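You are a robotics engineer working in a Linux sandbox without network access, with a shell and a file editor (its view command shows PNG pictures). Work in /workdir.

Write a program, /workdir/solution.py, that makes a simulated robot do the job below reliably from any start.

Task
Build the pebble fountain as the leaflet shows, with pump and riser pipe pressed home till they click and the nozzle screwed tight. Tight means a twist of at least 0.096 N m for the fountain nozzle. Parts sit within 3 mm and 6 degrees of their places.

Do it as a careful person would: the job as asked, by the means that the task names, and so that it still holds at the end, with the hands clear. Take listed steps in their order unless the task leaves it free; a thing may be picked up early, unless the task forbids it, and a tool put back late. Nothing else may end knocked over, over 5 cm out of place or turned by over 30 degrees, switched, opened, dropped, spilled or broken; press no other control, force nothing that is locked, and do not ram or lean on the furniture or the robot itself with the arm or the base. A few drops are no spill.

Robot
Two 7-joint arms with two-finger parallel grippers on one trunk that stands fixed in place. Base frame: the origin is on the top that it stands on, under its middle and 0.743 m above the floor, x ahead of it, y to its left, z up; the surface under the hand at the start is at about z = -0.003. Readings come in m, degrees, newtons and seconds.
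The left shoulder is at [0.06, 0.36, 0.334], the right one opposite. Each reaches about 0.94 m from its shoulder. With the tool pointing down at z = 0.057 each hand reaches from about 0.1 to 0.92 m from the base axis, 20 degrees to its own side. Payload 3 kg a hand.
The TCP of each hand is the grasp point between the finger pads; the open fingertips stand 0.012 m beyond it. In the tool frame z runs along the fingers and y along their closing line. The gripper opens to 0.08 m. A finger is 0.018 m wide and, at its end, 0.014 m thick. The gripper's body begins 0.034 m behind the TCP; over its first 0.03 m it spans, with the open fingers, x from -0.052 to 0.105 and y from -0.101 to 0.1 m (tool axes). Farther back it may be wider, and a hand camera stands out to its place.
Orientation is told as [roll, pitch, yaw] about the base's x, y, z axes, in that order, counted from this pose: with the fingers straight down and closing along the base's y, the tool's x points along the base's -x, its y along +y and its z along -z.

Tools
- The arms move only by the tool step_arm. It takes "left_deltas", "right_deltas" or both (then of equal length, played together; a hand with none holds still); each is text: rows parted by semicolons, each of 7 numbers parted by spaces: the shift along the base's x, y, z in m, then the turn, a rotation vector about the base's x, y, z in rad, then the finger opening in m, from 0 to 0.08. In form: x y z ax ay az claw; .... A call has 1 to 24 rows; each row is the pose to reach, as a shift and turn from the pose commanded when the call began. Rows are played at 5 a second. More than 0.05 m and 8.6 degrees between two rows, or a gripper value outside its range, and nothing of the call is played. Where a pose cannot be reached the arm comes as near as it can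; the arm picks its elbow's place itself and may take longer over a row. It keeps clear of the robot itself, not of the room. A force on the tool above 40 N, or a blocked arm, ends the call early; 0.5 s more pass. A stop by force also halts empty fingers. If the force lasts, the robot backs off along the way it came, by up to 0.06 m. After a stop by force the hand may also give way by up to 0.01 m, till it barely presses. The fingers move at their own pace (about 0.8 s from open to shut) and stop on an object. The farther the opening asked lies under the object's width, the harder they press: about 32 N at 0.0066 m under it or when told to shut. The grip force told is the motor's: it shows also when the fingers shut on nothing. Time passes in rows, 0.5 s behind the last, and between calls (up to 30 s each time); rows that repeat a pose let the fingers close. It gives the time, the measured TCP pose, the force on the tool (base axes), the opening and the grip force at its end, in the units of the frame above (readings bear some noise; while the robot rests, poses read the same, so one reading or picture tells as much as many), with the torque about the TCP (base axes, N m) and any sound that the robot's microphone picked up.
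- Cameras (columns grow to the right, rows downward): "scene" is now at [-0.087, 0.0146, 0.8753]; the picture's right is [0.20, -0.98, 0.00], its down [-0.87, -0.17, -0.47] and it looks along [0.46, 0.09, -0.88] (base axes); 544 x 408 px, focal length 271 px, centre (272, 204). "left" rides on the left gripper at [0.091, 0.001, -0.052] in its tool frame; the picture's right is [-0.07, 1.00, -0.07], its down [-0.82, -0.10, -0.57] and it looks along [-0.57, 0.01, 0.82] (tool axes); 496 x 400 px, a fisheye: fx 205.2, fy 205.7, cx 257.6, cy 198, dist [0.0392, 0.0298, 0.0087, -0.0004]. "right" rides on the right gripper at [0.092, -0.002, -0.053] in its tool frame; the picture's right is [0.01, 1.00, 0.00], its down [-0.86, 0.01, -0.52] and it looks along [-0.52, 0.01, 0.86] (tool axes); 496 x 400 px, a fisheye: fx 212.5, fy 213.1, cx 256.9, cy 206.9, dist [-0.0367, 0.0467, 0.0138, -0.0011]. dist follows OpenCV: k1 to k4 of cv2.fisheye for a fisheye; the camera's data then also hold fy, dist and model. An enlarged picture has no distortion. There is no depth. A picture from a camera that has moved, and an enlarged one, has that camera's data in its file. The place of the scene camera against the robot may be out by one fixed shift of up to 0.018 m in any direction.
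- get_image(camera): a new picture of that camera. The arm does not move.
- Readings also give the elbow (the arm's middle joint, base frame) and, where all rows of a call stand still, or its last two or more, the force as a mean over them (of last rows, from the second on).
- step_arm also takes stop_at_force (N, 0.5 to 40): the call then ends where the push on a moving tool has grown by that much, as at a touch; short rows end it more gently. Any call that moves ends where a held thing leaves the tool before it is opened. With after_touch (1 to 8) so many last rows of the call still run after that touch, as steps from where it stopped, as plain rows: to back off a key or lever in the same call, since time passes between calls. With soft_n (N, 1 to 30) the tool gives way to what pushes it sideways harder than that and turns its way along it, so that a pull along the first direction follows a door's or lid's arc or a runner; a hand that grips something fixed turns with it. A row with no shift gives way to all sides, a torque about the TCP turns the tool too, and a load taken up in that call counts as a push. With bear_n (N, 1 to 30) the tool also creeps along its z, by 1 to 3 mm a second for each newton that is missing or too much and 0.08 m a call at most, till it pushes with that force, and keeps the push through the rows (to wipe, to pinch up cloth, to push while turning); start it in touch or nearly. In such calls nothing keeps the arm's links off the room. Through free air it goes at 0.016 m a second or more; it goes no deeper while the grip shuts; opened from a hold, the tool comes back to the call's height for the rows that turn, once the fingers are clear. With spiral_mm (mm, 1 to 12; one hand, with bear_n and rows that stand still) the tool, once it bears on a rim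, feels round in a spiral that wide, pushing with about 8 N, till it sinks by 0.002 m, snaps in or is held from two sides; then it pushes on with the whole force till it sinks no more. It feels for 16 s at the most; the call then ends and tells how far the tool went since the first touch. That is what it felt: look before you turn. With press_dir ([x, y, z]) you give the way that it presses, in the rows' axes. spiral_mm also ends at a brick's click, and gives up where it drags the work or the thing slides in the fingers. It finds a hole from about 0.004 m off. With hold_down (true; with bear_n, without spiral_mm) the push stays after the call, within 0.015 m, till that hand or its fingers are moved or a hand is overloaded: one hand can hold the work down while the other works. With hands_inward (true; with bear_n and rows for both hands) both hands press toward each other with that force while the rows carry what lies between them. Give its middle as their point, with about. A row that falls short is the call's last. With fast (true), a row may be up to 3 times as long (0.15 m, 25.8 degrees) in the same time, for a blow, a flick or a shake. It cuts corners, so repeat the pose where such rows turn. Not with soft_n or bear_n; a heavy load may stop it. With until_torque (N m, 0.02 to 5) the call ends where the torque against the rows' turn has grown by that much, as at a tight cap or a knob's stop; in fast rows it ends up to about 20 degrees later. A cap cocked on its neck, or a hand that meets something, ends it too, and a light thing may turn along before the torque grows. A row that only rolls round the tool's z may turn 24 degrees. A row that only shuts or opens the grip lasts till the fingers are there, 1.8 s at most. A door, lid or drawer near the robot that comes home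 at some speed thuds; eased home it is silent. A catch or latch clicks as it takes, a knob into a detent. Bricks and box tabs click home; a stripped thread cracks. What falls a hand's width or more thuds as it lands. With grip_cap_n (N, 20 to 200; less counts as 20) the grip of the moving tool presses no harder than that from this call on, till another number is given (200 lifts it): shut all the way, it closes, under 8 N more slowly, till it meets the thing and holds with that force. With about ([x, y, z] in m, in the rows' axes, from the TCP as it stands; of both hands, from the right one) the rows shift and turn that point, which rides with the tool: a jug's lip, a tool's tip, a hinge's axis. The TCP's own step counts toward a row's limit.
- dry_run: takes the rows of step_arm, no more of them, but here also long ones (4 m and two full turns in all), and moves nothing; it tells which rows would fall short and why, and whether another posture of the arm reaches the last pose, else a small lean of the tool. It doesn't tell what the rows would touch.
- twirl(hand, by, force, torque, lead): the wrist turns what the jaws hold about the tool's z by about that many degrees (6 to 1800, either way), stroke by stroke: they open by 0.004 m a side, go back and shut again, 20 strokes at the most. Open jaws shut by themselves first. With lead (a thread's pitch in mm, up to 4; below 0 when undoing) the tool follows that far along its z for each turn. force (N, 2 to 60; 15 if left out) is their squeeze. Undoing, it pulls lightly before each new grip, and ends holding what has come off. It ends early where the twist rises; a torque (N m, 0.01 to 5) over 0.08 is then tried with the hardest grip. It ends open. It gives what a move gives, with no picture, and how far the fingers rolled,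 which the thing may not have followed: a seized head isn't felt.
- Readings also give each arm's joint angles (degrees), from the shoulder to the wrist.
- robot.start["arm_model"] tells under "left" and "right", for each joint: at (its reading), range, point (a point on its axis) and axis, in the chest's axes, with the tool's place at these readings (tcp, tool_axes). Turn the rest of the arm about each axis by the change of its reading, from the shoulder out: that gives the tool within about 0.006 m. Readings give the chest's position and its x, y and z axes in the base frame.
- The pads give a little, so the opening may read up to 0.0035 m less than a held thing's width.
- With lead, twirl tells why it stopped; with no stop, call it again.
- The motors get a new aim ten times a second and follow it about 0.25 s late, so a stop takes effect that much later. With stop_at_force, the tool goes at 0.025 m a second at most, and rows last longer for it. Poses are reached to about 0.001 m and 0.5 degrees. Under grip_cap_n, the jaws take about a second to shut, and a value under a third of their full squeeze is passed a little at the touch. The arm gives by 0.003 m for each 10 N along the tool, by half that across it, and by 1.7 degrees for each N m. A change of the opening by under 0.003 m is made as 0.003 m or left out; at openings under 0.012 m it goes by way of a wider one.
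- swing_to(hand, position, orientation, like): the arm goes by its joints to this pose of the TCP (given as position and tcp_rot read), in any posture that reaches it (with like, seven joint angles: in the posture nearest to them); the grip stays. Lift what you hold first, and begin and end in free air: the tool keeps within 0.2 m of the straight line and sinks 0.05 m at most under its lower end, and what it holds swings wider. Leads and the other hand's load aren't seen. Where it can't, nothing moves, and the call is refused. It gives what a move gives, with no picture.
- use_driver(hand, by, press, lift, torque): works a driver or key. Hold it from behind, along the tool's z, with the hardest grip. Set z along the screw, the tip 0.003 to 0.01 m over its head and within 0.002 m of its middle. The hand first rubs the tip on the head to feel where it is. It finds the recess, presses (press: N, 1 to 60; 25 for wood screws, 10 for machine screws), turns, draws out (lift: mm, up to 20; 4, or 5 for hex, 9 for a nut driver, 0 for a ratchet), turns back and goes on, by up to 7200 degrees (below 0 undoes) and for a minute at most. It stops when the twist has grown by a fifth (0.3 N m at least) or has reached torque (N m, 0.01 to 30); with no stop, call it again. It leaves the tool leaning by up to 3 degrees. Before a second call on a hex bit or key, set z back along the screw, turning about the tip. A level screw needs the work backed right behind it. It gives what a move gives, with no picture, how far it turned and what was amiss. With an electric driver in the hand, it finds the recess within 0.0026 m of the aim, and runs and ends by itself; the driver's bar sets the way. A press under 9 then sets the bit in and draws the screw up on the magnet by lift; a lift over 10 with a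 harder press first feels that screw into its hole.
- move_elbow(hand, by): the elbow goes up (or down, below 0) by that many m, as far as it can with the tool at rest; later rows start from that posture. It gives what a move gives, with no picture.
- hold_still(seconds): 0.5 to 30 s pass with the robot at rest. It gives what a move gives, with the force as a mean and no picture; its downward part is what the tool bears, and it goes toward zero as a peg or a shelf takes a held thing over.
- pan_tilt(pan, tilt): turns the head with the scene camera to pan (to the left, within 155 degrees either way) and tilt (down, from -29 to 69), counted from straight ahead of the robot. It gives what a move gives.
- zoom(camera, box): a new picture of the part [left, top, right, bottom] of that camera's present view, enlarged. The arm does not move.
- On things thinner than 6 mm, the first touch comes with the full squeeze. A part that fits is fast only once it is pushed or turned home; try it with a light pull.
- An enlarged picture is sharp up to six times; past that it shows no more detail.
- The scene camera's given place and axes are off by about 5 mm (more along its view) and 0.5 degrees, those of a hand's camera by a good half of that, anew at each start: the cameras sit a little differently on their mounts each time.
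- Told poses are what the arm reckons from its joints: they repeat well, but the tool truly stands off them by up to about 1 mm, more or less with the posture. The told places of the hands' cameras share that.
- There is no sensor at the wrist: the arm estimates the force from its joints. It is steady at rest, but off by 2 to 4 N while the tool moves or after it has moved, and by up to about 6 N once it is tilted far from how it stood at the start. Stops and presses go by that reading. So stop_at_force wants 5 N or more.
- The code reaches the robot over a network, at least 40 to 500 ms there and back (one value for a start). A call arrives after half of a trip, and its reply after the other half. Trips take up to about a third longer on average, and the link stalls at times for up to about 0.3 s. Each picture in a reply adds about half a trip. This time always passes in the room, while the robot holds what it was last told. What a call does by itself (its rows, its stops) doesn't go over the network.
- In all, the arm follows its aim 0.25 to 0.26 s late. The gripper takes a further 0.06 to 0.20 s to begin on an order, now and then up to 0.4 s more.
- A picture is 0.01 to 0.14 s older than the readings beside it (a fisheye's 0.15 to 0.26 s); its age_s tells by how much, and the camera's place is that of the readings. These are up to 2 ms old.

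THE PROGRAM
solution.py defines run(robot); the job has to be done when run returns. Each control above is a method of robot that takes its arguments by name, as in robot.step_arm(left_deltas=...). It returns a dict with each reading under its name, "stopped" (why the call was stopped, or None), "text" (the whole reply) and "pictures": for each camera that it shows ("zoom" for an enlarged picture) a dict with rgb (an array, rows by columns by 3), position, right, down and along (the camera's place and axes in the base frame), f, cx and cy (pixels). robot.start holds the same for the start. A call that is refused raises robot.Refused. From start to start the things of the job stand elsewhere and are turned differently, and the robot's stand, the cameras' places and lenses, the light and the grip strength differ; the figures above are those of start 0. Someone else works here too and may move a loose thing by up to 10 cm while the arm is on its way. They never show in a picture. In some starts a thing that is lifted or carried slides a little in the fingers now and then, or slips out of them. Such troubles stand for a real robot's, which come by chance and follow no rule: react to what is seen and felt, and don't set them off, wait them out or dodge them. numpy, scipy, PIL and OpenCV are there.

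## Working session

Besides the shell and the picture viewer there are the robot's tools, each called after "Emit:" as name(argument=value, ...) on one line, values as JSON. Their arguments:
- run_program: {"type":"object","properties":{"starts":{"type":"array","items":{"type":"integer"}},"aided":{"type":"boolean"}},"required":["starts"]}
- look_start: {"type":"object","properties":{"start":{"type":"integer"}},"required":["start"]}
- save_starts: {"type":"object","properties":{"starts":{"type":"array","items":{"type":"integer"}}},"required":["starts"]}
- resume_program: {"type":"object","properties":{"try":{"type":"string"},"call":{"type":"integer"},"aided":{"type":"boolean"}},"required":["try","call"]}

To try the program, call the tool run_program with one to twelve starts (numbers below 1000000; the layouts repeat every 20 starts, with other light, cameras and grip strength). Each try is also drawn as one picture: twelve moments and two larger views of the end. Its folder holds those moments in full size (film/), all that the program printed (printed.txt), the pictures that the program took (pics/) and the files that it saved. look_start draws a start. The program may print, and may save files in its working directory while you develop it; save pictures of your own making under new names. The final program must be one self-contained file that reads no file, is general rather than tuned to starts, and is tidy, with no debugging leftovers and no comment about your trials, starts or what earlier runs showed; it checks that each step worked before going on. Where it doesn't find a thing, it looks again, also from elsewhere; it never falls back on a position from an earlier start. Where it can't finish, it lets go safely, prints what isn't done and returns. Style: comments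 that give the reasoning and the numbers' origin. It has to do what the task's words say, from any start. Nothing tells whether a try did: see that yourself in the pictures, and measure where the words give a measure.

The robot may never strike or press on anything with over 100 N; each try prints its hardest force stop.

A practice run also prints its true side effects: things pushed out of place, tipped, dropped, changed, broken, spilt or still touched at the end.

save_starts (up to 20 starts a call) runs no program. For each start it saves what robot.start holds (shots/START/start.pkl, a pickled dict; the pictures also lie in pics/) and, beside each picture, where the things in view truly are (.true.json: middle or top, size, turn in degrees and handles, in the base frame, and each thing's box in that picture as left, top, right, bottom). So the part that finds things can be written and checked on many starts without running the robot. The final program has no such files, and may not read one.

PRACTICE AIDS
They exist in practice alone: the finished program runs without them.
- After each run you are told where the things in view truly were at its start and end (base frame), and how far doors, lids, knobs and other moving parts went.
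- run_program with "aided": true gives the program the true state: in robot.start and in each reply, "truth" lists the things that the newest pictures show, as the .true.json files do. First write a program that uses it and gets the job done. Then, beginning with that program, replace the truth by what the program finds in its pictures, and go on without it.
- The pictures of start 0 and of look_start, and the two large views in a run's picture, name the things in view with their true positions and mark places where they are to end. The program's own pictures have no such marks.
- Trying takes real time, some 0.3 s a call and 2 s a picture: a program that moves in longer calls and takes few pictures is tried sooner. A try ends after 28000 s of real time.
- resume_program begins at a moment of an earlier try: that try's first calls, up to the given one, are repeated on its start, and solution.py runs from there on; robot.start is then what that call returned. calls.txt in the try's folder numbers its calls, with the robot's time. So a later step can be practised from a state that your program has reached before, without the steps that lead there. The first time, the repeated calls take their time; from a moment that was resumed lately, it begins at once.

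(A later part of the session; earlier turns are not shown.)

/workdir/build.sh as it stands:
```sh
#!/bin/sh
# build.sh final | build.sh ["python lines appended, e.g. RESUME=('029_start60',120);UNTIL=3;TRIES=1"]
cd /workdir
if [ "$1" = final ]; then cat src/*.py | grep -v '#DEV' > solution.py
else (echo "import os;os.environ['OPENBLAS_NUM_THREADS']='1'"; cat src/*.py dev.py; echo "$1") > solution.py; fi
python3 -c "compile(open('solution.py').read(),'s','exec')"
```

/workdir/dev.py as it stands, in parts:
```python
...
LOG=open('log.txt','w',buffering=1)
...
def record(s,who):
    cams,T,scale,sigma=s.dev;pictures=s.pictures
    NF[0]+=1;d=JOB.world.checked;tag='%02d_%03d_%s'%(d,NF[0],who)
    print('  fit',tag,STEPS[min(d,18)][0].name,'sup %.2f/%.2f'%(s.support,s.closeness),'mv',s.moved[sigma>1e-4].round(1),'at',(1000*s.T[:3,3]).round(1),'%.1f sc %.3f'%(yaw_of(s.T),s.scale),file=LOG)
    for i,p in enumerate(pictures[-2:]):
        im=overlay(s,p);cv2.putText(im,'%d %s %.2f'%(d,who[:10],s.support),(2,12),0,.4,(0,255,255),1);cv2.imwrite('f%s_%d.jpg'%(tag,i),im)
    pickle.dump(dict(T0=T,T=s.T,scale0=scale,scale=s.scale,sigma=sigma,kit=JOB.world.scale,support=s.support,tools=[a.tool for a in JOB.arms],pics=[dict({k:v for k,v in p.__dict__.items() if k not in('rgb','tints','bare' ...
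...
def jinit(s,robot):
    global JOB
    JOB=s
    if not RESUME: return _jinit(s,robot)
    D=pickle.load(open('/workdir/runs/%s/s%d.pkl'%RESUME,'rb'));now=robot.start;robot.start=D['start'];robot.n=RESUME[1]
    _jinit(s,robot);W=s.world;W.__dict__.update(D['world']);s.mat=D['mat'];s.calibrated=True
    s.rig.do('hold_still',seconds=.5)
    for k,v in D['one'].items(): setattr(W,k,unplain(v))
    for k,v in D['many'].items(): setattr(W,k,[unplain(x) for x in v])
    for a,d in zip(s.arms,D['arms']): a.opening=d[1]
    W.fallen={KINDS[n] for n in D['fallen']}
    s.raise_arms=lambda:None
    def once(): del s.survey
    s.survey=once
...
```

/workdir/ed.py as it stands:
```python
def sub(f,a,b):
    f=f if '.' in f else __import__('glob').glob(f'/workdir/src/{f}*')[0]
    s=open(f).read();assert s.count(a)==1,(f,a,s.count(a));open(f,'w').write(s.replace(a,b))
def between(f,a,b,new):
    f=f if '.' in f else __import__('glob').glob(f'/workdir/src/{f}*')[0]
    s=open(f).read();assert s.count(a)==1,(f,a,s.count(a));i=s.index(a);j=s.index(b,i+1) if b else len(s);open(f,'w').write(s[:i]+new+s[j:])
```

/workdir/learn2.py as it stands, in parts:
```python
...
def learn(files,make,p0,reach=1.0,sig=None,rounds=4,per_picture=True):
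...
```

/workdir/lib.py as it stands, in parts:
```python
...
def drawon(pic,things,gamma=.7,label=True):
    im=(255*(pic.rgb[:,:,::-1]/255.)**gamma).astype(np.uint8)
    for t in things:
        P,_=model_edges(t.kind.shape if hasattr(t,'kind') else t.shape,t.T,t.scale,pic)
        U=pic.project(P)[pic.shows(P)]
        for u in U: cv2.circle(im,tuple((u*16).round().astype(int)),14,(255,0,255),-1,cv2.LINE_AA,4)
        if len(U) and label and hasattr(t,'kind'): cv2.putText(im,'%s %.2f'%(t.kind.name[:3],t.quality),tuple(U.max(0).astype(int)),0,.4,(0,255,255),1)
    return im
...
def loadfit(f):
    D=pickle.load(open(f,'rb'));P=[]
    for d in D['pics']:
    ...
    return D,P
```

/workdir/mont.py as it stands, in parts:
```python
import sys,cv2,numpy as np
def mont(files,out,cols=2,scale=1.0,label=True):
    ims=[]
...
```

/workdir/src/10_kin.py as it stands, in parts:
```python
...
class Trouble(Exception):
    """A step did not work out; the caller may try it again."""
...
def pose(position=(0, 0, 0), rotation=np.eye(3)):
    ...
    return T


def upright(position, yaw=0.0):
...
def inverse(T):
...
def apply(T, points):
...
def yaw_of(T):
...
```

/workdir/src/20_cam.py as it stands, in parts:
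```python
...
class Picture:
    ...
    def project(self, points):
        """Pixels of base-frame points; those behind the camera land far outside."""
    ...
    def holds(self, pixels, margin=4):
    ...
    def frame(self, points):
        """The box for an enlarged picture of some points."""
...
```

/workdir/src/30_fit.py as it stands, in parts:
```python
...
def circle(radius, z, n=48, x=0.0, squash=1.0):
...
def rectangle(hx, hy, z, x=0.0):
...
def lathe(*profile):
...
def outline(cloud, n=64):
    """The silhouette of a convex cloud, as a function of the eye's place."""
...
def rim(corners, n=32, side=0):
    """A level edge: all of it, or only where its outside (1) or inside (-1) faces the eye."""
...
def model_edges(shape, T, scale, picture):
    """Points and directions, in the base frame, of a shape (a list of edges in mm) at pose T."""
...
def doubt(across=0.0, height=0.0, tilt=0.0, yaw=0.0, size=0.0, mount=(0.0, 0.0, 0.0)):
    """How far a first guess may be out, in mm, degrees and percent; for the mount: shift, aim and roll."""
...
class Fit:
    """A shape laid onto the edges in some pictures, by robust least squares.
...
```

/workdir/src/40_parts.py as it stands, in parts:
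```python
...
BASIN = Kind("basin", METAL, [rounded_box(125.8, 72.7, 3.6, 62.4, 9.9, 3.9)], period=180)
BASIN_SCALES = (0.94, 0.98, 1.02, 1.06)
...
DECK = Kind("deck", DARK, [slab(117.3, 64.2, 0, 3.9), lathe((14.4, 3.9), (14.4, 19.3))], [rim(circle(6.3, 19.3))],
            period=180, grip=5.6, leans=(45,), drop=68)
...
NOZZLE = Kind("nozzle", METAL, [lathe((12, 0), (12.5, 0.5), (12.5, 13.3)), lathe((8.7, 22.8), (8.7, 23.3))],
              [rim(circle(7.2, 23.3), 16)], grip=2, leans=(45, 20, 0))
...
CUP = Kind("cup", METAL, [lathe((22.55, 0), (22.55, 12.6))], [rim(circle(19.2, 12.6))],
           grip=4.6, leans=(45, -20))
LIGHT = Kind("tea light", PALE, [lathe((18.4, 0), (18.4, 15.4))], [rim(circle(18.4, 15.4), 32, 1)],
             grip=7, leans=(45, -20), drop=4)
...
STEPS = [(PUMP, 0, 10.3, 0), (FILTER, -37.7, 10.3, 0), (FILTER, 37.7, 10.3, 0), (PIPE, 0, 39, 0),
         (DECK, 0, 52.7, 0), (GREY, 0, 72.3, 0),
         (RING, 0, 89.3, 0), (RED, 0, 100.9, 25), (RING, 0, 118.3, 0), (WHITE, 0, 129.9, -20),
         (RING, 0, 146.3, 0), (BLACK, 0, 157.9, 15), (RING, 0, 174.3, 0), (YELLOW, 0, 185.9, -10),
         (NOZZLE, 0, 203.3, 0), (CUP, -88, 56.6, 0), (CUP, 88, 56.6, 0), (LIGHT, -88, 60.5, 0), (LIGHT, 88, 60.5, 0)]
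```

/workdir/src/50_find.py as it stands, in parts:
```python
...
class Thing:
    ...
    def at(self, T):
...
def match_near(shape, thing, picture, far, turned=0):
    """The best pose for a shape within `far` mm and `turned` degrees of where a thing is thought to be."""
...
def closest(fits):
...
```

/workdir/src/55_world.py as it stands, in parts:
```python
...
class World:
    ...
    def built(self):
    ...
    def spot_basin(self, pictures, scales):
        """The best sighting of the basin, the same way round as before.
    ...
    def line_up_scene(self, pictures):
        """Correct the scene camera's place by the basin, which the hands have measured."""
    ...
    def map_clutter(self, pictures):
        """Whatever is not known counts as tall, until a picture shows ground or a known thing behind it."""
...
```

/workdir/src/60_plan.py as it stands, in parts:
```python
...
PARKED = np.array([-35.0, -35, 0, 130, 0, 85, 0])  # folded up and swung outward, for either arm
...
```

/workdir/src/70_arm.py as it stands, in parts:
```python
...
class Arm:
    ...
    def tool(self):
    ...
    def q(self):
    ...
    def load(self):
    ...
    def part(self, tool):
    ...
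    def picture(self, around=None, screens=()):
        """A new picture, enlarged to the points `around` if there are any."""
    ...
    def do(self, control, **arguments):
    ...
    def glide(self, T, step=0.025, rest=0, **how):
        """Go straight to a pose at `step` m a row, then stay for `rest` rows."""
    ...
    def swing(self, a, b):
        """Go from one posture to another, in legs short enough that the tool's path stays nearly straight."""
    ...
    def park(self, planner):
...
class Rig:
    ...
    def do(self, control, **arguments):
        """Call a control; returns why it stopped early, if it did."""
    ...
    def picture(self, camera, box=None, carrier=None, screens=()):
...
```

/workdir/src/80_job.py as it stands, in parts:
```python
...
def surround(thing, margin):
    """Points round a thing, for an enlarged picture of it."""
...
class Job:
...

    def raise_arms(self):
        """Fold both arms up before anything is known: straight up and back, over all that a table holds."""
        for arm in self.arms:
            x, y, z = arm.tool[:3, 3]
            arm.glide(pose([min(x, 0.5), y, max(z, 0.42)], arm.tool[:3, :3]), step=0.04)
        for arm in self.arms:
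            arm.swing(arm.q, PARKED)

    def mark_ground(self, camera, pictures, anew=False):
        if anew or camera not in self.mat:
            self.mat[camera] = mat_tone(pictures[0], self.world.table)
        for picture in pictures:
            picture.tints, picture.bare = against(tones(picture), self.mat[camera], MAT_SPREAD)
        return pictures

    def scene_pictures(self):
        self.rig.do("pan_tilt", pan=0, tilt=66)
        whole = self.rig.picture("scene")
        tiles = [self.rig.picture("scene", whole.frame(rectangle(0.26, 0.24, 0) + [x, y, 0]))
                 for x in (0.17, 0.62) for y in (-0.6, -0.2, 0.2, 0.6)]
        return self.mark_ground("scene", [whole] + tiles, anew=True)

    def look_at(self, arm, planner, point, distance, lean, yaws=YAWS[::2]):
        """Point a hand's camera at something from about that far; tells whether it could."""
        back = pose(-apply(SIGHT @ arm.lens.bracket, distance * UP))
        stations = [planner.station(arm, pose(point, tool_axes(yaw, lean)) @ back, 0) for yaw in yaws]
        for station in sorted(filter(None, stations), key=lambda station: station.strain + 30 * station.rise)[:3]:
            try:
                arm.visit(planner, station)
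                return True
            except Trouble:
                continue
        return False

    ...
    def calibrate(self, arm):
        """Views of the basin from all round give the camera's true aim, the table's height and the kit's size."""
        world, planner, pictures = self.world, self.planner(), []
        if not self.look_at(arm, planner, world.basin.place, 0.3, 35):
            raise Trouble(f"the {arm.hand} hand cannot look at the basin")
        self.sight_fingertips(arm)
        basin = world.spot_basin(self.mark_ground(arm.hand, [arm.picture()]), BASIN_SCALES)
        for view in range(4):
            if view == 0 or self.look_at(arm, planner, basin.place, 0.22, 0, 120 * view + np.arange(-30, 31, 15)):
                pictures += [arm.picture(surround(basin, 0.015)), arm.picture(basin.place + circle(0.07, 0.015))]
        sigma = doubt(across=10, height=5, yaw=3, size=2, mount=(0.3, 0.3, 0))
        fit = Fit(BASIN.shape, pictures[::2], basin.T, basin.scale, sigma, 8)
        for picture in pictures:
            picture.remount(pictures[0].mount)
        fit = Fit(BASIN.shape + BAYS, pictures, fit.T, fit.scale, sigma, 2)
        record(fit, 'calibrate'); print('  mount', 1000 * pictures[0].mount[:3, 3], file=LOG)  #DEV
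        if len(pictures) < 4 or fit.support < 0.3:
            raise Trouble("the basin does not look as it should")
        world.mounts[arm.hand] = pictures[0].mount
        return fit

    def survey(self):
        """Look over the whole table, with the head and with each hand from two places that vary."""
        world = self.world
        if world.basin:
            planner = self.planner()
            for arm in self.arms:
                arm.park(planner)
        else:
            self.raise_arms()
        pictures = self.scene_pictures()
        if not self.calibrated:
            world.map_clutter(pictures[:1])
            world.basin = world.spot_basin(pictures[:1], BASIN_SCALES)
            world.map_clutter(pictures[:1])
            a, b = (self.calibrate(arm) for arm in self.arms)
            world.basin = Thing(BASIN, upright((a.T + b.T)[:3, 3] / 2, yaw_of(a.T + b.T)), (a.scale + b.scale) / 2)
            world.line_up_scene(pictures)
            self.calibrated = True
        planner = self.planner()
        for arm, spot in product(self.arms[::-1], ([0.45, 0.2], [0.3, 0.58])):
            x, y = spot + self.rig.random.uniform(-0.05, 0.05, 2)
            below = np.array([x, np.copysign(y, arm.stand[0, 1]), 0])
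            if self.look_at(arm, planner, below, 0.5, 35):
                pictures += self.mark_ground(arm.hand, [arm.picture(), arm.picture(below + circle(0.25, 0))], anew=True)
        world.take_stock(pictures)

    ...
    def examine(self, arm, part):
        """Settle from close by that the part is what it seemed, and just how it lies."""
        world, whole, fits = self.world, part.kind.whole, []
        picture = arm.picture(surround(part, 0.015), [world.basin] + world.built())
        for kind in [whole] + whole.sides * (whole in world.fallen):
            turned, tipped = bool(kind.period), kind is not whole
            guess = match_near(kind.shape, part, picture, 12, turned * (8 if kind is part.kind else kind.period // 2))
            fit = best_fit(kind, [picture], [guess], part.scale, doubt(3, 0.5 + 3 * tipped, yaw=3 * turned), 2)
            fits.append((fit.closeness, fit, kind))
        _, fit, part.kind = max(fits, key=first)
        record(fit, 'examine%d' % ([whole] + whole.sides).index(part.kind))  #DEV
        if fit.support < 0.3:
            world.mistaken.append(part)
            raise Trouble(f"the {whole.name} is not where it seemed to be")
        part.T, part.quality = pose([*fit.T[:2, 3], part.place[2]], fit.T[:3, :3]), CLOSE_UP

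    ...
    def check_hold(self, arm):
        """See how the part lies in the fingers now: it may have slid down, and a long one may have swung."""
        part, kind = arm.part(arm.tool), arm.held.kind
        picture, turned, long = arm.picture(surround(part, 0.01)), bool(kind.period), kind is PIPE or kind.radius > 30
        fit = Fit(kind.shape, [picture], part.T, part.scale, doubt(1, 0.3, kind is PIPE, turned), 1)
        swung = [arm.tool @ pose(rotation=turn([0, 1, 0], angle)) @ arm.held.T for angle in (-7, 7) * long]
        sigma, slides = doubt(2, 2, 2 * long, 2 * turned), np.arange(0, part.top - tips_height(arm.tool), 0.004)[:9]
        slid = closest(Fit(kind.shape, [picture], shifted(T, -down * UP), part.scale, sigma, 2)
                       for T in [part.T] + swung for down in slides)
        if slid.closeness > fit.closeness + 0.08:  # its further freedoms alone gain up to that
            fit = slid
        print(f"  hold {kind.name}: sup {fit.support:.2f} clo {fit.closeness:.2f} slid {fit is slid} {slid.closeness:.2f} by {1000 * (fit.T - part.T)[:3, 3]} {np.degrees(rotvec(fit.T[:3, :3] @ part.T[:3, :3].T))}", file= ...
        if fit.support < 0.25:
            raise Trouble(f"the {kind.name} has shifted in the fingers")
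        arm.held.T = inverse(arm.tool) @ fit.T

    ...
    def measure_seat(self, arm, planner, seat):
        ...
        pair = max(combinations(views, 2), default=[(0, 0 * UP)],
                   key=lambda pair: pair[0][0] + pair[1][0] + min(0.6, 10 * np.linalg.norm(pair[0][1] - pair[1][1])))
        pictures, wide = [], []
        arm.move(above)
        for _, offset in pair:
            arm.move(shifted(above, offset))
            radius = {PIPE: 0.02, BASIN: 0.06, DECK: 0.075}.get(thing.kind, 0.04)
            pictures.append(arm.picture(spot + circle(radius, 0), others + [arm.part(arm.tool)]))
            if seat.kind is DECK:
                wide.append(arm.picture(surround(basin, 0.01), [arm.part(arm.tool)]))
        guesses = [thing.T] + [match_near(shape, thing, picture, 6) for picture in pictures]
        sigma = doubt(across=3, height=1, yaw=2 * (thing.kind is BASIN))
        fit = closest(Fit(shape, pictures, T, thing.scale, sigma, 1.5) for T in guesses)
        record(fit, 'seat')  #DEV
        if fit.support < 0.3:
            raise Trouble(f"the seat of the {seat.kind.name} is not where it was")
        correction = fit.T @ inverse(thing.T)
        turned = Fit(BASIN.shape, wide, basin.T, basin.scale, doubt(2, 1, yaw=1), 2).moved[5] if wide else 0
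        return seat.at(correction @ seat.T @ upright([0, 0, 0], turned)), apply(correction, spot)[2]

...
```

```bash
cd /workdir && cat > tmp/e.py <<'EOF'
from ed import *
sub('80','for angle in (-7, 7) * long]','for angle in (-7, 7) if long]')
between('80','    def raise_arms','    def mark_ground','''    def park_arms(self):
        if self.world.basin:
            planner = self.planner()
            for arm in self.arms:
                arm.park(planner)
            return
        # Before anything is known, they go straight up and back, over all that a table holds.
        for arm in self.arms:
            x, y, z = arm.tool[:3, 3]
            arm.glide(pose([min(x, 0.5), y, max(z, 0.42)], arm.tool[:3, :3]), step=0.04)
        for arm in self.arms:
            arm.swing(arm.q, PARKED)

''')
between('80','    def scene_pictures','    def look_at','''    def scene_pictures(self, spots=()):
        """The head's view of the table, then enlarged pictures of some spots on it."""
        self.park_arms()
        self.rig.do("pan_tilt", pan=0, tilt=66)
        whole = self.rig.picture("scene")
        tiles = [self.rig.picture("scene", whole.frame(rectangle(0.26, 0.24, 0) + [x, y, 0])) for x, y in spots]
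        return self.mark_ground("scene", [whole] + tiles, anew=True)

''')
sub('80','''        if len(pictures) < 4 or fit.support < 0.3:
            raise Trouble("the basin does not look as it should")
''','''        supports = [Fit(BASIN.shape, [picture], fit.T, fit.scale, doubt(1), 1).support for picture in pictures[::2]]
        print('  in cal', np.array(supports), file=LOG)  #DEV
        if len(supports) < 2 or min(supports) < 0.5:
            raise Trouble("the views of the basin do not agree")
''')
between('80','    def survey(self):','        planner = self.planner()\n        for arm, spot','''    def measure_basin(self):
        world, overview = self.world, self.scene_pictures()
        world.basin = world.spot_basin(overview, BASIN_SCALES)
        world.map_clutter(overview)
        a, b = (self.calibrate(arm) for arm in self.arms)
        if not np.allclose(a.T, b.T, atol=[0.02] * 3 + [0.006]):
            raise Trouble("the two hands do not find the basin in the same place")
        world.basin = Thing(BASIN, upright((a.T + b.T)[:3, 3] / 2, yaw_of(a.T + b.T)), (a.scale + b.scale) / 2)

    def survey(self):
        """Look over the whole table, with the head and with each hand from two places that vary."""
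        world = self.world
        if not self.calibrated:
            self.measure_basin()
        pictures = self.scene_pictures(product((0.17, 0.62), (-0.6, -0.2, 0.2, 0.6)))
        if not self.calibrated:
            world.line_up_scene(pictures)
            self.calibrated = True
''')
sub('80','''            if seat.kind is DECK:
                wide.append(arm.picture(surround(basin, 0.01), [arm.part(arm.tool)]))
''','''            if seat.kind is DECK or offset is pair[-1][1]:
                wide.append(arm.picture(surround(basin, 0.01), self.world.built() + [arm.part(arm.tool)]))
        whole = Fit(BASIN.shape, wide, basin.T, basin.scale, doubt(2, 1, yaw=1), 2)
        record(whole, 'whole')  #DEV
''')
sub('80','''        if fit.support < 0.3:
            raise Trouble(f"the seat of''','''        if fit.support < 0.3 or whole.seen > 0.3 and whole.support < 0.4:
            raise Trouble(f"the seat of''')
between('80','        turned = Fit(BASIN.shape, wide','        return seat.at(correction','''        turned = whole.moved[5] * (seat.kind is DECK)
''')
sub('dev.py',"    s.raise_arms=lambda:None\n","")
EOF
./py tmp/e.py; ./build.sh "TRIES=3"; sed -n '1,/^def edge_image/p' src/50_find.py | grep -n "class Thing" -A45
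```

```text
45:class Thing:
46-    def __init__(self, kind, T, scale, quality=1.0):
47-        self.kind, self.T, self.scale, self.quality = kind, T, scale, quality
48-
49-    @property
50-    def place(self):
51-        return self.T[:3, 3]
52-
53-    @property
54-    def top(self):
55-        return max(solid[:, 2].max() for solid in self.solids())
56-
57-    @property
58-    def whole(self):
59-        """The same thing as the upright sort, whichever side it lies on."""
60-        lie = self.kind.lie
61-        return Thing(self.kind.whole, self.T @ pose(lie[:3, 3] * self.scale / 1000, lie[:3, :3]), self.scale, self.quality)
62-
63-    def at(self, T):
64-        return Thing(self.kind, T, self.scale, self.quality)
65-
66-    def solids(self):
67-        return [apply(self.T, solid * self.scale / 1000) for solid in self.kind.solids]
68-
69-    def boxes(self):
70-        return [self.T @ box(*(self.scale * np.array([s.min(0), s.max(0)]).T)) for s in self.kind.solids]
71-
72-    def footprint(self):
73-        return cv2.convexHull(np.float32(1000 * self.solids()[0][:, :2]))
74-
75-    def overlaps(self, other):
76-        a, b = self.footprint(), other.footprint()
77-        return cv2.intersectConvexConvex(a, b)[0] > 0.2 * min(cv2.contourArea(a), cv2.contourArea(b))
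78-
79-
80-def edge_image(picture, bare, blur):
```

Emit:
run_program(starts=[66,69,70])

```text
start 66: the program ran to its end; ended at 1227 s after 764 calls; force stops 0; side effects: none; picture: runs/039_start66/film.png
truly, at the start (base frame, m): fountain basin middle [0.374, 0.134, 0.021], turned -96.0 degrees; filter cartridge middle [0.243, 0.005, 0.007], turned -112.0 degrees; filter cartridge middle [0.244, 0.065, 0.007], turned -40.0 degrees; fountain deck middle [0.264, 0.456, 0.001], turned 17.0 degrees; candle cup middle [0.467, -0.162, -0.003], turned -90.0 degrees; tea light middle [0.493, -0.294, -0.001], turned 89.0 degrees; candle cup middle [0.227, -0.218, -0.003], turned -104.0 degrees; tea light middle [0.456, -0.232, -0.001], turned 121.0 degrees; grey pebble middle [0.317, -0.084, 0.0], turned -36.0 degrees; spacer ring middle [0.646, 0.506, -0.003], turned -24.0 degrees; red pebble middle [0.325, -0.207, 0.0], turned -109.0 degrees; spacer ring middle [0.679, 0.359, -0.003], turned -18.0 degrees; white pebble middle [0.12, 0.04, -0.001], turned -132.0 degrees; spacer ring middle [0.447, 0.339, 0.006], turned -121.0 degrees; black pebble middle [0.32, -0.344, -0.001], turned 148.0 degrees; spacer ring middle [0.513, 0.193, -0.003], turned 154.0 degrees
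truly, at the end (base frame, m): fountain basin middle [0.373, 0.133, 0.021], turned -96.0 degrees; fountain deck middle [0.373, 0.133, 0.051], turned -96.0 degrees; candle cup middle [0.382, 0.218, 0.051], turned 98.0 degrees; tea light middle [0.365, 0.048, 0.057], turned -171.0 degrees; candle cup middle [0.365, 0.048, 0.051], turned 145.0 degrees; tea light middle [0.381, 0.218, 0.057], turned -34.0 degrees; grey pebble middle [0.373, 0.132, 0.069], turned -95.0 degrees; red pebble middle [0.374, 0.132, 0.097], turned -70.0 degrees; white pebble middle [0.372, 0.134, 0.124], turned -115.0 degrees; black pebble middle [0.373, 0.134, 0.151], turned -81.0 degrees; yellow pebble middle [0.374, 0.134, 0.178], turned -106.0 degrees; fountain nozzle middle [0.373, 0.133, 0.198], turned -165.0 degrees
The fountain is built.
steps 19 calls 764 real 1270 cpu 86 MB 384

start 69: the program ran to its end; ended at 1769 s after 1082 calls; force stops 0; side effects: none; picture: runs/039_start69/film.png
truly, at the start (base frame, m): fountain basin middle [0.406, 0.021, 0.022], turned -105.0 degrees; filter cartridge middle [0.106, 0.16, 0.008], turned 121.0 degrees; filter cartridge middle [0.36, -0.15, 0.008], turned 174.0 degrees; fountain deck middle [0.325, 0.361, 0.001], turned 100.0 degrees; candle cup middle [0.422, -0.19, -0.002], turned 154.0 degrees; tea light middle [0.249, -0.446, -0.001], turned -108.0 degrees; candle cup middle [0.503, -0.344, -0.002], turned -28.0 degrees; tea light middle [0.449, -0.273, -0.001], turned 76.0 degrees; grey pebble middle [0.383, -0.381, 0.0], turned 89.0 degrees; spacer ring middle [0.649, 0.107, -0.003], turned -14.0 degrees; red pebble middle [0.099, -0.122, 0.0], turned 120.0 degrees; spacer ring middle [0.722, 0.259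, -0.003], turned 169.0 degrees; white pebble middle [0.514, -0.171, 0.0], turned -119.0 degrees; spacer ring middle [0.538, 0.114, -0.003], turned -40.0 degrees; black pebble middle [0.24, -0.307, 0.0], turned 84.0 degrees; spacer ring middle [0.365, 0.203, -0.003], turned 64.0 degrees
truly, at the end (base frame, m): fountain basin middle [0.406, 0.021, 0.022], turned -105.0 degrees; fountain deck middle [0.406, 0.02, 0.053], turned 75.0 degrees; candle cup middle [0.429, 0.105, 0.054], turned -54.0 degrees; tea light middle [0.383, -0.066, 0.059], turned -155.0 degrees; candle cup middle [0.383, -0.065, 0.054], turned 46.0 degrees; tea light middle [0.43, 0.105, 0.059], turned 150.0 degrees; grey pebble middle [0.406, 0.02, 0.072], turned -105.0 degrees; red pebble middle [0.406, 0.019, 0.101], turned -80.0 degrees; white pebble middle [0.405, 0.021, 0.129], turned -125.0 degrees; black pebble middle [0.405, 0.022, 0.157], turned -90.0 degrees; yellow pebble middle [0.406, 0.022, 0.185], turned -116.0 degrees; fountain nozzle middle [0.406, 0.021, 0.206], turned -78.0 degrees
the deck slipped out of the fingers
the right hand fell short: None
the fingers met something beside the black pebble
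The fountain is built.
steps 19 calls 1082 real 1770 cpu 180 MB 451

start 70: the program ran to its end; ended at 1760 s after 1092 calls; force stops 0; side effects: none; picture: runs/039_start70/film.png
truly, at the start (base frame, m): fountain basin middle [0.336, 0.132, 0.03], turned -81.0 degrees; filter cartridge middle [0.123, 0.173, 0.016], turned 19.0 degrees; filter cartridge middle [0.16, 0.128, 0.016], turned -107.0 degrees; fountain deck middle [0.225, 0.415, 0.009], turned 100.0 degrees; candle cup middle [0.215, 0.013, 0.006], turned 102.0 degrees; tea light middle [0.367, -0.055, 0.007], turned -116.0 degrees; candle cup middle [0.202, -0.366, 0.006], turned -124.0 degrees; tea light middle [0.42, -0.127, 0.007], turned -107.0 degrees; grey pebble middle [0.279, -0.126, 0.008], turned -67.0 degrees; spacer ring middle [0.522, 0.305, 0.005], turned -61.0 degrees; red pebble middle [0.521, -0.16, 0.008], turned 25.0 degrees; spacer ring middle [0.538, 0.466, 0.005], turned -64.0 degrees; white pebble middle [0.502, 0.106, 0.008], turned 152.0 degrees; spacer ring middle [0.526, 0.248, 0.005], turned -88.0 degrees; black pebble middle [0.369, -0.221, 0.008], turned 16.0 degrees; spacer ring middle [0.47, 0.268, 0.005], turned 87.0 degrees
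truly, at the end (base frame, m): fountain basin middle [0.336, 0.132, 0.03], turned -81.0 degrees; fountain deck middle [0.336, 0.131, 0.06], turned 99.0 degrees; candle cup middle [0.318, 0.213, 0.064], turned 124.0 degrees; tea light middle [0.32, 0.214, 0.069], turned 28.0 degrees; candle cup middle [0.349, 0.046, 0.06], turned 155.0 degrees; tea light middle [0.349, 0.045, 0.065], turned -52.0 degrees; grey pebble middle [0.337, 0.13, 0.077], turned -80.0 degrees; red pebble middle [0.337, 0.13, 0.105], turned -55.0 degrees; white pebble middle [0.335, 0.131, 0.133], turned -100.0 degrees; black pebble middle [0.336, 0.132, 0.16], turned -64.0 degrees; spacer ring middle [0.336, 0.132, 0.119], turned 36.0 degrees; yellow pebble middle [0.336, 0.132, 0.187], turned -90.0 degrees; fountain nozzle middle [0.336, 0.132, 0.207], turned -59.0 degrees; centre column middle [0.391, 0.69, 0.067], turned 101.0 degrees
the right hand fell short: None
the cup does not go into its seat
The fountain is built.
steps 19 calls 1092 real 1773 cpu 151 MB 437
```

```bash
cd /workdir; for s in 66 69 70; do echo S$s; grep -E "^  in (cup|tea|nozzle|settle|cal)|_lie |^!!" runs/039_start$s/log.txt | grep -v _lie | sed 's/  */ /g; s/\] \[.*//' | cut -c1-110; done; grep -h "_whole " runs/039*/log.txt | sed 's/.*sup //; s/\/.*//' | sort -n | head -8 | tr '\n' ' '
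```

```text
S66
 in cal [1. 0.98 1. 0.98]
 in cal [1. 0.97 0.92 0.91]
 in settle -1.5
 in settle -1.2
 in nozzle: left 6.3 short 6.7 depth 9.8 off [-1.32 -1.55 -1.78] 0.00 err [-0.43 -0.04
 in cup: left -2.3 short -3.7 depth 0.3 off [ 0.58 -0.54 2.59] -0.00 err [1.18 0.16
 in cup: left 1.0 short -3.2 depth 0.8 off [-0.69 -2.79 1.42] -0.00 err [-0.06 -0.76
 in cup: left -0.6 short 0.0 depth 4.0 off [-2.55 -2.59 -1.49] -0.00 err [-0.02 -0.35
 in tea light: left -0.1 short 0.0 depth 8.3 off [ 2.07 -0.61 -2.3 ] -0.00 err [-0.1 0.39
 in tea light: left 0.2 short 0.0 depth 8.3 off [-3.01 -2.78 -2.61] -0.00 err [ 0.39 -0.13
S69
 in cal [0.97 0.95 1. 1. ]
 in cal [1. 0.98 1. 1. ]
!! the deck slipped out of the fingers
 in settle -1.2
 in settle -1.4
!! the right hand fell short: None
!! the fingers met something beside the black pebble
 in nozzle: left 5.3 short 5.0 depth 8.1 off [ 0.82 -1.86 0.19] 0.00 err [ 0.41 -0.14
 in cup: left 0.4 short 0.4 depth 4.4 off [-0.04 -0.2 -1.25] 0.00 err [-0.4 0.85
 in cup: left 4.5 short 0.3 depth 4.3 off [ 0.64 -2.77 -1.24] -0.00 err [-0.55 -0.61
 in cup: left 2.5 short -0.1 depth 3.9 off [ 1.04 -3.17 -0.28] 0.00 err [-0.11 -0.53
 in cup: left 1.2 short -0.7 depth 3.3 off [ 0.99 -2.91 -0. ] 0.00 err [-0.12 -1.49
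 in tea light: left 0.0 short 0.0 depth 8.7 off [ 0.03 -0.01 -2.27] -0.00 err [ 0.38 -0.11
 in tea light: left 0.9 short 0.9 depth 8.7 off [ 0.67 -3.27 -2.23] -0.00 err [-0.22 -0.1 
S70
 in cal [1. 0.89 0.95]
 in cal [1. 0.93 0.97 0.94]
!! the right hand fell short: None
 in settle -1.2
 in settle -0.9
 in nozzle: left 5.7 short 6.0 depth 9.1 off [-0.69 1.39 -0.88] -0.00 err [-0.29 0.01
 in cup: left 2.1 short -1.9 depth 2.1 off [7.07 3.98 1.14] -0.00 err [0.36 0.26
 in cup: left 2.3 short -2.1 depth 1.9 off [7.05 3.98 0.94] -0.00 err [0.36 0.55
 in cup: left 1.8 short -2.4 depth 1.6 off [7.23 1.63 1.15] -0.00 err [0.07 0.36
 in cup: left 3.0 short -1.2 depth 2.8 off [6.98 3.91 0.65] -0.00 err [0.91 0.21
 in cup: left 2.4 short -1.8 depth 2.2 off [6.96 3.99 0.99] -0.00 err [-0.17 -0.26
 in cup: left 2.9 short -1.3 depth 2.7 off [7.06 3.98 0.91] -0.00 err [ 0.01 -0.09
 in cup: left 2.4 short -1.3 depth 2.7 off [6.97 4.05 0.77] -0.00 err [-0.12 -0.44
 in cup: left 2.1 short -1.1 depth 2.9 off [4.14 3.38 0.86] -0.00 err [-0.63 0.32
!! the cup does not go into its seat
 in cup: left 18.8 short 21.0 depth 25.0 off [-7.01 -3.74 2.21] 0.00 err [0.34 0.23
 in cup: left -0.4 short 0.1 depth 4.1 off [-0.14 -0.26 -1.2 ] -0.00 err [ 0.15 -0.23
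 in tea light: left 7.1 short 0.8 depth 8.3 off [-5.54 -3.26 -1.5 ] 0.00 err [-0. -0.35
 in tea light: left 2.9 short 1.1 depth 8.3 off [-5.85 -3.43 1.15] -0.00 err [ 0.46 -0.27
 in tea light: left 1.6 short 0.4 depth 8.3 off [ 0.44 -1.36 -2.66] -0.00 err [-0.22 -0.44
0.77 0.82 0.82 0.82 0.93 0.93 0.93 0.95 
```

```bash
cd /workdir && ls runs/039_start66/film/ | tail -4; grep -hE "fit 1[5-8]_" runs/039_start70/log.txt | grep -v whole | sed 's/  */ /g; s/ at .*//' | head -24
```

```text
08_708s.png
09_877s.png
10_1053s.png
11_1227s.png
 fit 15_096_examine0 cup sup 0.88/0.61 mv [-0. 0.2 -2.2]
 fit 15_097_take cup sup 0.66/0.42 mv [ 0.2 0.5 -1.3 -0.4]
 fit 15_098_hold cup sup 0.79/0.51 mv [-0. 0.7 -0.1]
 fit 15_100_seat cup sup 0.72/0.54 mv [ 1.7 -0.8 1.1]
 fit 15_101_hold cup sup 0.77/0.48 mv [ 0.5 -0.4 -0.2]
 fit 15_103_seat cup sup 0.72/0.54 mv [1. 1. 0.9]
 fit 15_104_hold cup sup 0.71/0.45 mv [-0.1 -0. 0.2]
 fit 15_106_seat cup sup 0.53/0.40 mv [ 1.2 -0.8 1.2]
 fit 15_107_hold cup sup 0.72/0.44 mv [-0.4 -0.1 0.1]
 fit 15_109_seat cup sup 0.72/0.49 mv [1. 0.3 0.7]
 fit 15_110_hold cup sup 0.64/0.39 mv [-0.2 0.1 0.2]
 fit 15_112_seat cup sup 0.78/0.52 mv [1. 0.4 1. ]
 fit 15_113_hold cup sup 0.71/0.44 mv [ 0.3 -0.2 0.3]
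 fit 15_115_seat cup sup 0.76/0.54 mv [ 1.7 -0.2 0.9]
 fit 15_116_hold cup sup 0.69/0.41 mv [-0.1 -0. 0.1]
 fit 15_118_seat cup sup 0.75/0.56 mv [1.6 1. 0.8]
 fit 15_119_hold cup sup 0.68/0.43 mv [-0. 0.1 -0.1]
 fit 15_121_seat cup sup 0.75/0.58 mv [-0.7 -0.8 0.9]
 fit 15_122_examine0 cup sup 0.85/0.58 mv [ 0.4 0.2 -2.5]
 fit 15_123_examine0 cup sup 0.79/0.59 mv [-0.1 -0.1 0.4]
 fit 15_124_take cup sup 0.83/0.60 mv [ 0.4 -0.3 0.1 0. ]
 fit 15_125_hold cup sup 0.63/0.38 mv [ 0.3 -0.1 -0.5]
 fit 15_127_seat cup sup 0.66/0.46 mv [-1. -1.3 2.2]
 fit 16_128_examine0 cup sup 0.76/0.57 mv [ 0.3 0.8 -0.6]
```

```bash
cd /workdir && cat > tmp/q.py <<'EOF'
from lib import *
from types import SimpleNamespace as NS
ims=[]
for g,sh in [('039_start70/f15_100',DECK.shape),('039_start66/f15*seat',DECK.shape),('039_start69/f16*seat',DECK.shape)]:
    D,P=loadfit(sorted(glob.glob(f'runs/{g}*.pkl'))[0])
    for p in P:
        im=drawon(p,[NS(shape=sh,T=D['T'],scale=D['scale'])],.6);k=440/max(im.shape);im=cv2.resize(im,None,fx=k,fy=k,interpolation=cv2.INTER_AREA)[::-1,::-1]
        o=np.zeros((440,440,3),np.uint8);o[:im.shape[0],:im.shape[1]]=im;ims.append(o)
mont(ims,'tmp/a.png',3)
EOF
./py tmp/q.py
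```

```text
(no output)
```

View /workdir/tmp/a.png

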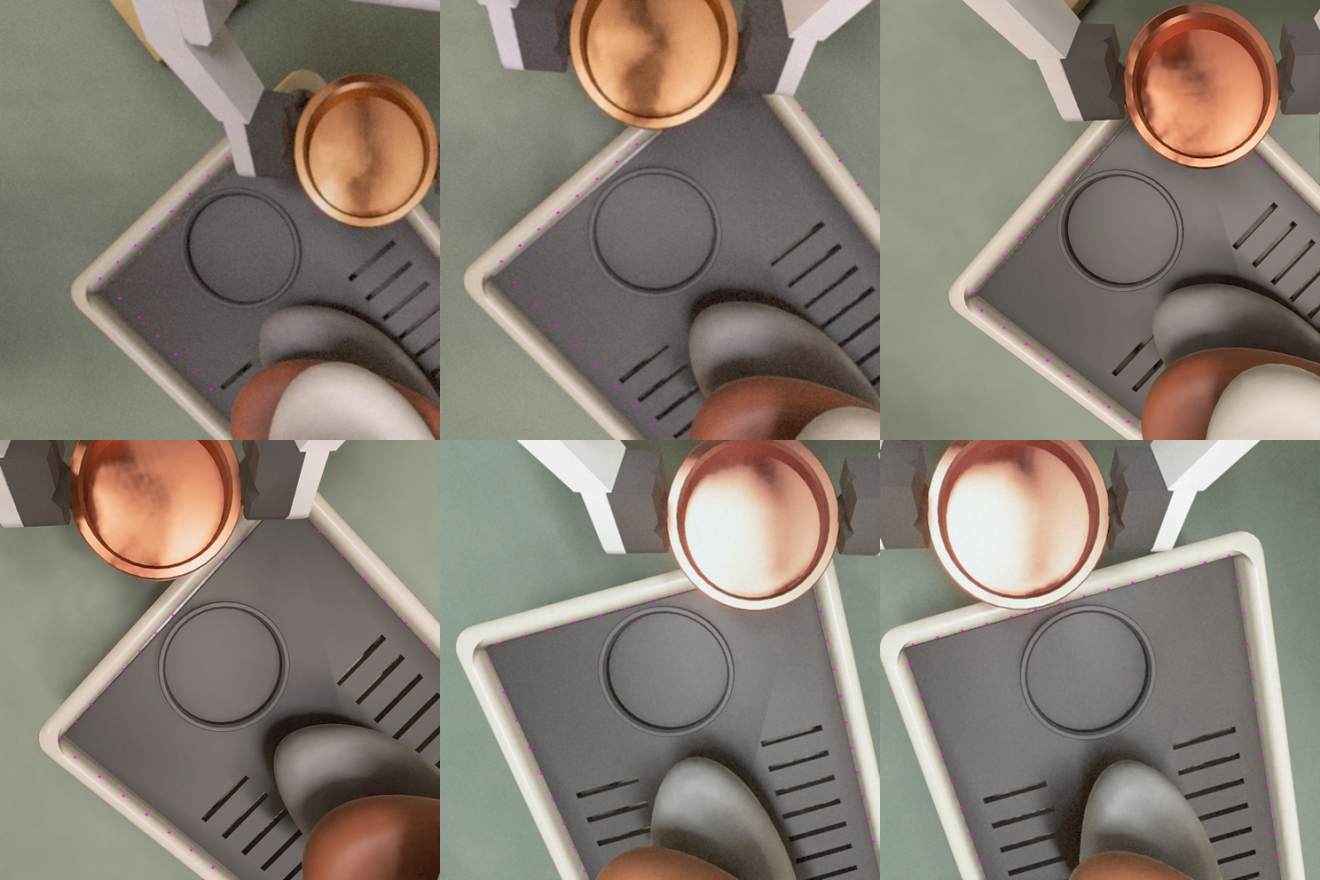

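```bash
cd /workdir && cat > tmp/q.py <<'EOF'
import learn2
from learn2 import *
from types import SimpleNamespace as NS
fs=sorted(glob.glob('runs/039*/f1[56]_*_seat.pkl'))
def make(ri,ro,h): return [rim(circle(ri,h),48),rim(circle(ro,h),48),rim(circle(ri,0),48,-1),rim(circle(ro,0),48,1)]
p0=[23.3,25.3,3.9];cache={}
for f in fs:
    D,P=loadfit(f);run=f.split('/')[1];k=int(f.split('/')[2][1:3])
    S=pickle.load(open(sorted(glob.glob(f'runs/{run}/s*.pkl'))[-1],'rb'));B=S['one']['basin'][1];sc=D['kit']
    T=B@upright(np.array([STEPS[k][1],0,56.6])*sc/1000);th=Thing(CUP,T,sc);sh=make(*p0)
    ft=closest(Fit(sh,P,G,sc,doubt(3,1),1.5) for G in [T]+[match_near(sh,th,p,6) for p in P])
    print(f[15:27],'%.2f %.2f'%(ft.support,ft.closeness),1000*apply(inverse(B),ft.T[:3,3])/sc);D['T']=ft.T;cache[f]=D,P
learn2.loadfit=lambda f:cache[f]
p=learn(fs,make,p0,1,doubt(2,1),5,False)
ims=[]
for f in fs[::3]:
    D,P=cache[f];sh=make(*p);ft=Fit(sh,P,D['T'],D['kit'],doubt(2,1),1);q=P[0]
    im=drawon(q,[NS(shape=sh,T=ft.T,scale=ft.scale)],.5)
    U=q.project(model_edges(sh,D['T'],D['scale'],q)[0]);c=(U.min(0)+U.max(0))/2;h=np.ptp(U,axis=0).max()*1.2
    ims.append(cv2.resize(cv2.getRectSubPix(im,(int(h),int(h)),tuple(c)),(330,330),interpolation=cv2.INTER_CUBIC)[::-1,::-1].copy())
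ims=ims[:4]
for sh,g in ((CUP,'f15*take'),(LIGHT,'f17*take'),(NOZZLE,'f14*take'),(CUP,'f17*seat')):
  for r in ('66','70'):
    D,P=loadfit(sorted(glob.glob(f'runs/039_start{r}/{g}.pkl'))[0]);q=P[0]
    im=drawon(q,[NS(shape=sh.shape,T=D['T'],scale=D['scale'])],.9)
    U=q.project(model_edges(sh.shape,D['T'],D['scale'],q)[0]);c=(U.min(0)+U.max(0))/2;h=np.ptp(U,axis=0).max()*1.2
    ims.append(cv2.resize(cv2.getRectSubPix(im,(int(h),int(h)),tuple(c)),(330,330),interpolation=cv2.INTER_CUBIC)[::-1,::-1].copy())
mont(ims,'tmp/a.png',4)
EOF
./py tmp/q.py
```

```text
6/f15_090_se 0.74 0.45 [-88.13   2.8   55.32]
6/f16_095_se 0.78 0.52 [91.64 -2.65 55.28]
6/f16_098_se 0.77 0.47 [91.64 -2.53 55.51]
9/f15_105_se 0.80 0.58 [-88.76  -0.02  55.67]
9/f16_110_se 0.72 0.44 [91.7   1.86 55.96]
9/f16_113_se 0.71 0.42 [91.73  2.   55.83]
9/f16_116_se 0.72 0.41 [91.47  1.81 56.  ]
0/f15_100_se 0.60 0.38 [-89.74  -0.59  53.89]
0/f15_103_se 0.66 0.38 [-89.6    0.75  55.63]
0/f15_106_se 0.64 0.37 [-89.63   0.54  55.07]
0/f15_109_se 0.61 0.41 [-89.32  -0.53  54.38]
0/f15_112_se 0.64 0.38 [-89.63   0.62  55.36]
0/f15_115_se 0.66 0.39 [-89.57   0.71  55.61]
0/f15_118_se 0.61 0.33 [-90.    -0.88  53.07]
0/f15_121_se 0.64 0.38 [-89.46   0.65  55.54]
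0/f15_127_se 0.61 0.39 [-88.91  -1.11  55.86]
0/f16_132_se 0.56 0.31 [90.06 -0.27 55.91]
0 17 clo 0.409 [23.3, 25.3, 3.9]
1 17 clo 0.415 [23.26, 25.32, 3.47]
2 17 clo 0.412 [23.24, 25.33, 3.17]
3 17 clo 0.415 [23.23, 25.35, 3.01]
4 17 clo 0.408 [23.22, 25.36, 2.81]
```

View /workdir/tmp/a.png

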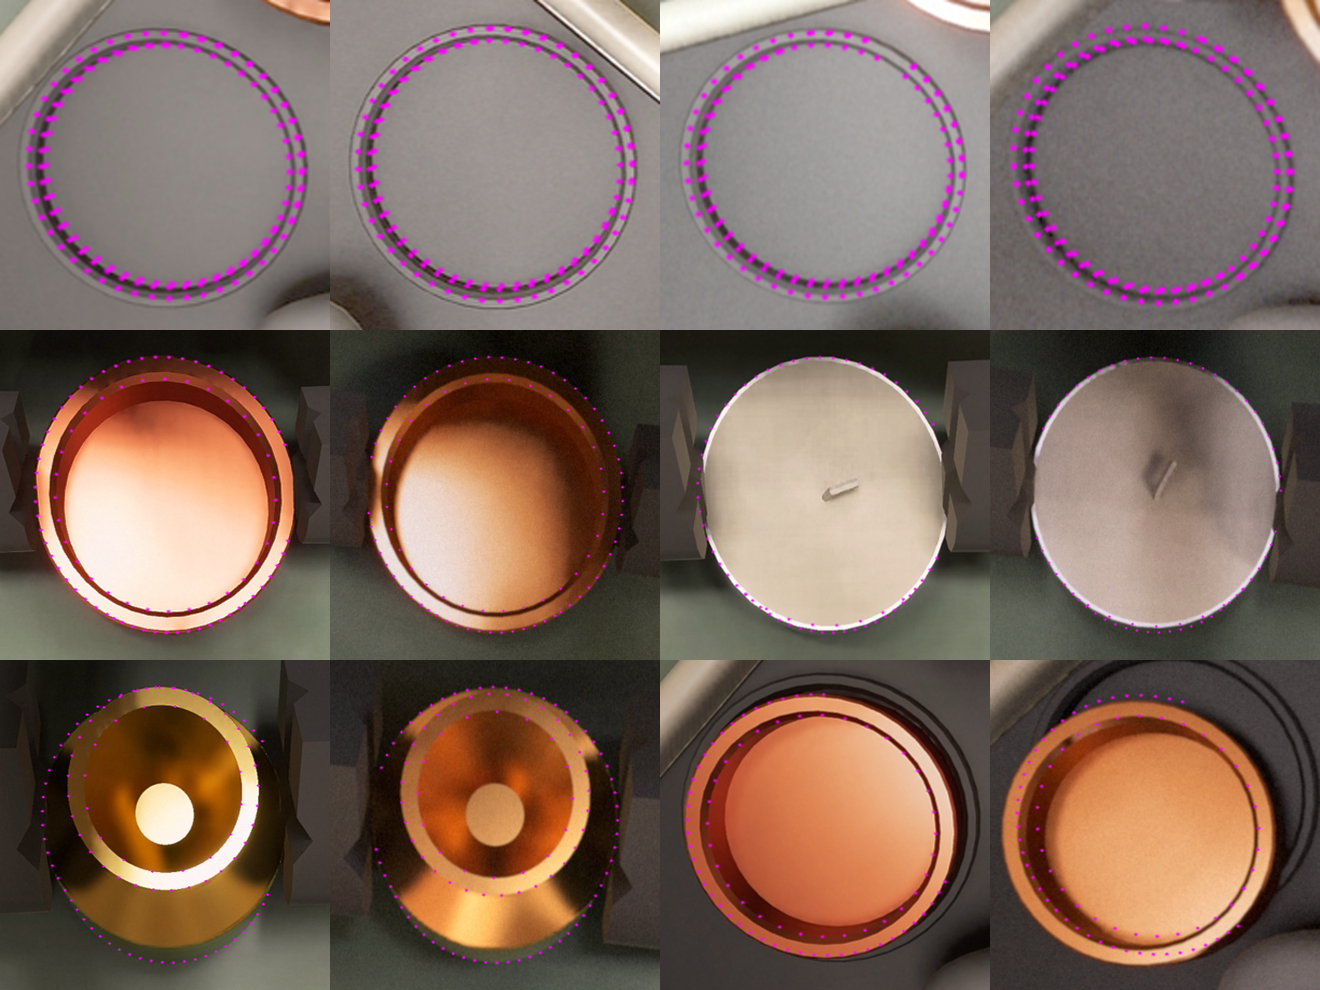

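```bash
cd /workdir && cat > tmp/q.py <<'EOF'
import learn2
from learn2 import *
from types import SimpleNamespace as NS
fs=sorted(glob.glob('runs/039*/f1[56]_*_seat.pkl'))
def make(ri,ro,h): return [rim(circle(ri,h),48),rim(circle(ro,h),48),rim(circle(ri,0),48,-1),rim(circle(ro,0),48,1)]
p0=[24.4,26.6,3.5];cache={};ims=[]
def show(q,sh,ft,g=.5):
    im=drawon(q,[],g);U=q.project(model_edges(sh,ft.T,ft.scale,q)[0]);c=(U.min(0)+U.max(0))/2;h=int(np.ptp(U,axis=0).max()*1.15)
    im=cv2.resize(cv2.getRectSubPix(im,(h,h),tuple(c)),(330,330),interpolation=cv2.INTER_CUBIC)
    for u in (U-c)*330/h+164.5: cv2.circle(im,tuple((u*16).astype(int)),14,(255,0,255),-1,cv2.LINE_AA,4)
    ims.append(im[::-1,::-1].copy())
fs=fs[:2]+fs[3:5]+fs[7:9]+fs[-2:]
for f in fs:
    D,P=loadfit(f);run=f.split('/')[1];k=int(f.split('/')[2][1:3])
    S=pickle.load(open(sorted(glob.glob(f'runs/{run}/s*.pkl'))[-1],'rb'));B=S['one']['basin'][1];sc=D['kit']
    T=B@upright(np.array([STEPS[k][1],0,56.6])*sc/1000);th=Thing(CUP,T,sc);sh=make(*p0)
    ft=closest(Fit(sh,P,G,sc,doubt(3,1),1.5) for G in [T]+[match_near(sh,th,p,6) for p in P])
    print(f[15:27],'%.2f %.2f'%(ft.support,ft.closeness),1000*apply(inverse(B),ft.T[:3,3])/sc);D['T']=ft.T;cache[f]=D,P
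lf=loadfit;learn2.loadfit=lambda f:cache[f] if f in cache else lf(f)
p=learn(fs,make,p0,1,doubt(2,1),5,False)
for f in fs[::2]:
    D,P=cache[f];sh=make(*p);show(P[0],sh,Fit(sh,P,D['T'],D['kit'],doubt(2,1),1))
fs=sorted(glob.glob('runs/039*/f1[56]_*_take.pkl')+glob.glob('runs/039*/f1[56]_*_examine0.pkl'))
def cup(R,ri,H,fl): return [outline(lathe((R,0),(R,H))),rim(circle(R,H),32,1),rim(circle(ri,H),48),rim(circle(ri,fl),32,-1)]
p=learn(fs,cup,[22.55,20,12.6,3.5],1.5,doubt(2,.3),6)
for f in [f for f in fs if 'take' in f][::2]:
    D,P=lf(f);sh=cup(*p);ft=Fit(sh,P,D['T0'],D['kit'],doubt(2,.8),2);show(P[0],sh,ft,.9);print(ft.closeness,ft.moved[:3])
mont(ims,'tmp/a.png',4)
EOF
./py tmp/q.py
```

```text
6/f15_090_se 0.76 0.52 [-87.94   2.83  55.51]
6/f16_095_se 0.88 0.67 [91.61 -2.7  56.06]
9/f15_105_se 0.91 0.77 [-88.71   0.03  56.39]
9/f16_110_se 0.78 0.54 [91.72  2.13 55.92]
0/f15_100_se 0.69 0.50 [-89.46  -0.47  55.1 ]
0/f15_103_se 0.67 0.49 [-89.44  -0.53  54.93]
0/f15_127_se 0.51 0.31 [-88.73  -2.75  55.26]
0/f16_132_se 0.56 0.37 [89.03  0.22 55.19]
0 8 clo 0.522 [24.4, 26.6, 3.5]
1 8 clo 0.520 [24.41, 26.57, 3.32]
2 8 clo 0.510 [24.42, 26.54, 3.2]
3 8 clo 0.513 [24.42, 26.56, 3.15]
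4 8 clo 0.514 [24.43, 26.57, 3.09]
0 16 clo 0.493 [22.55, 20.0, 12.6, 3.5]
1 16 clo 0.622 [22.49, 20.08, 12.63, 3.11]
2 16 clo 0.643 [22.45, 20.08, 12.75, 3.03]
3 16 clo 0.647 [22.45, 20.09, 12.81, 3.15]
4 16 clo 0.649 [22.45, 20.09, 12.84, 3.26]
5 16 clo 0.649 [22.45, 20.09, 12.84, 3.35]
0.6917229482377064 [-0.69  0.68 -3.19]
0.6805229433724521 [-0.18  0.18 -1.52]
0.5669015005582755 [ 0.24  0.48 -1.84]
0.6289217280835041 [ 0.7  0.4 -1.9]
```

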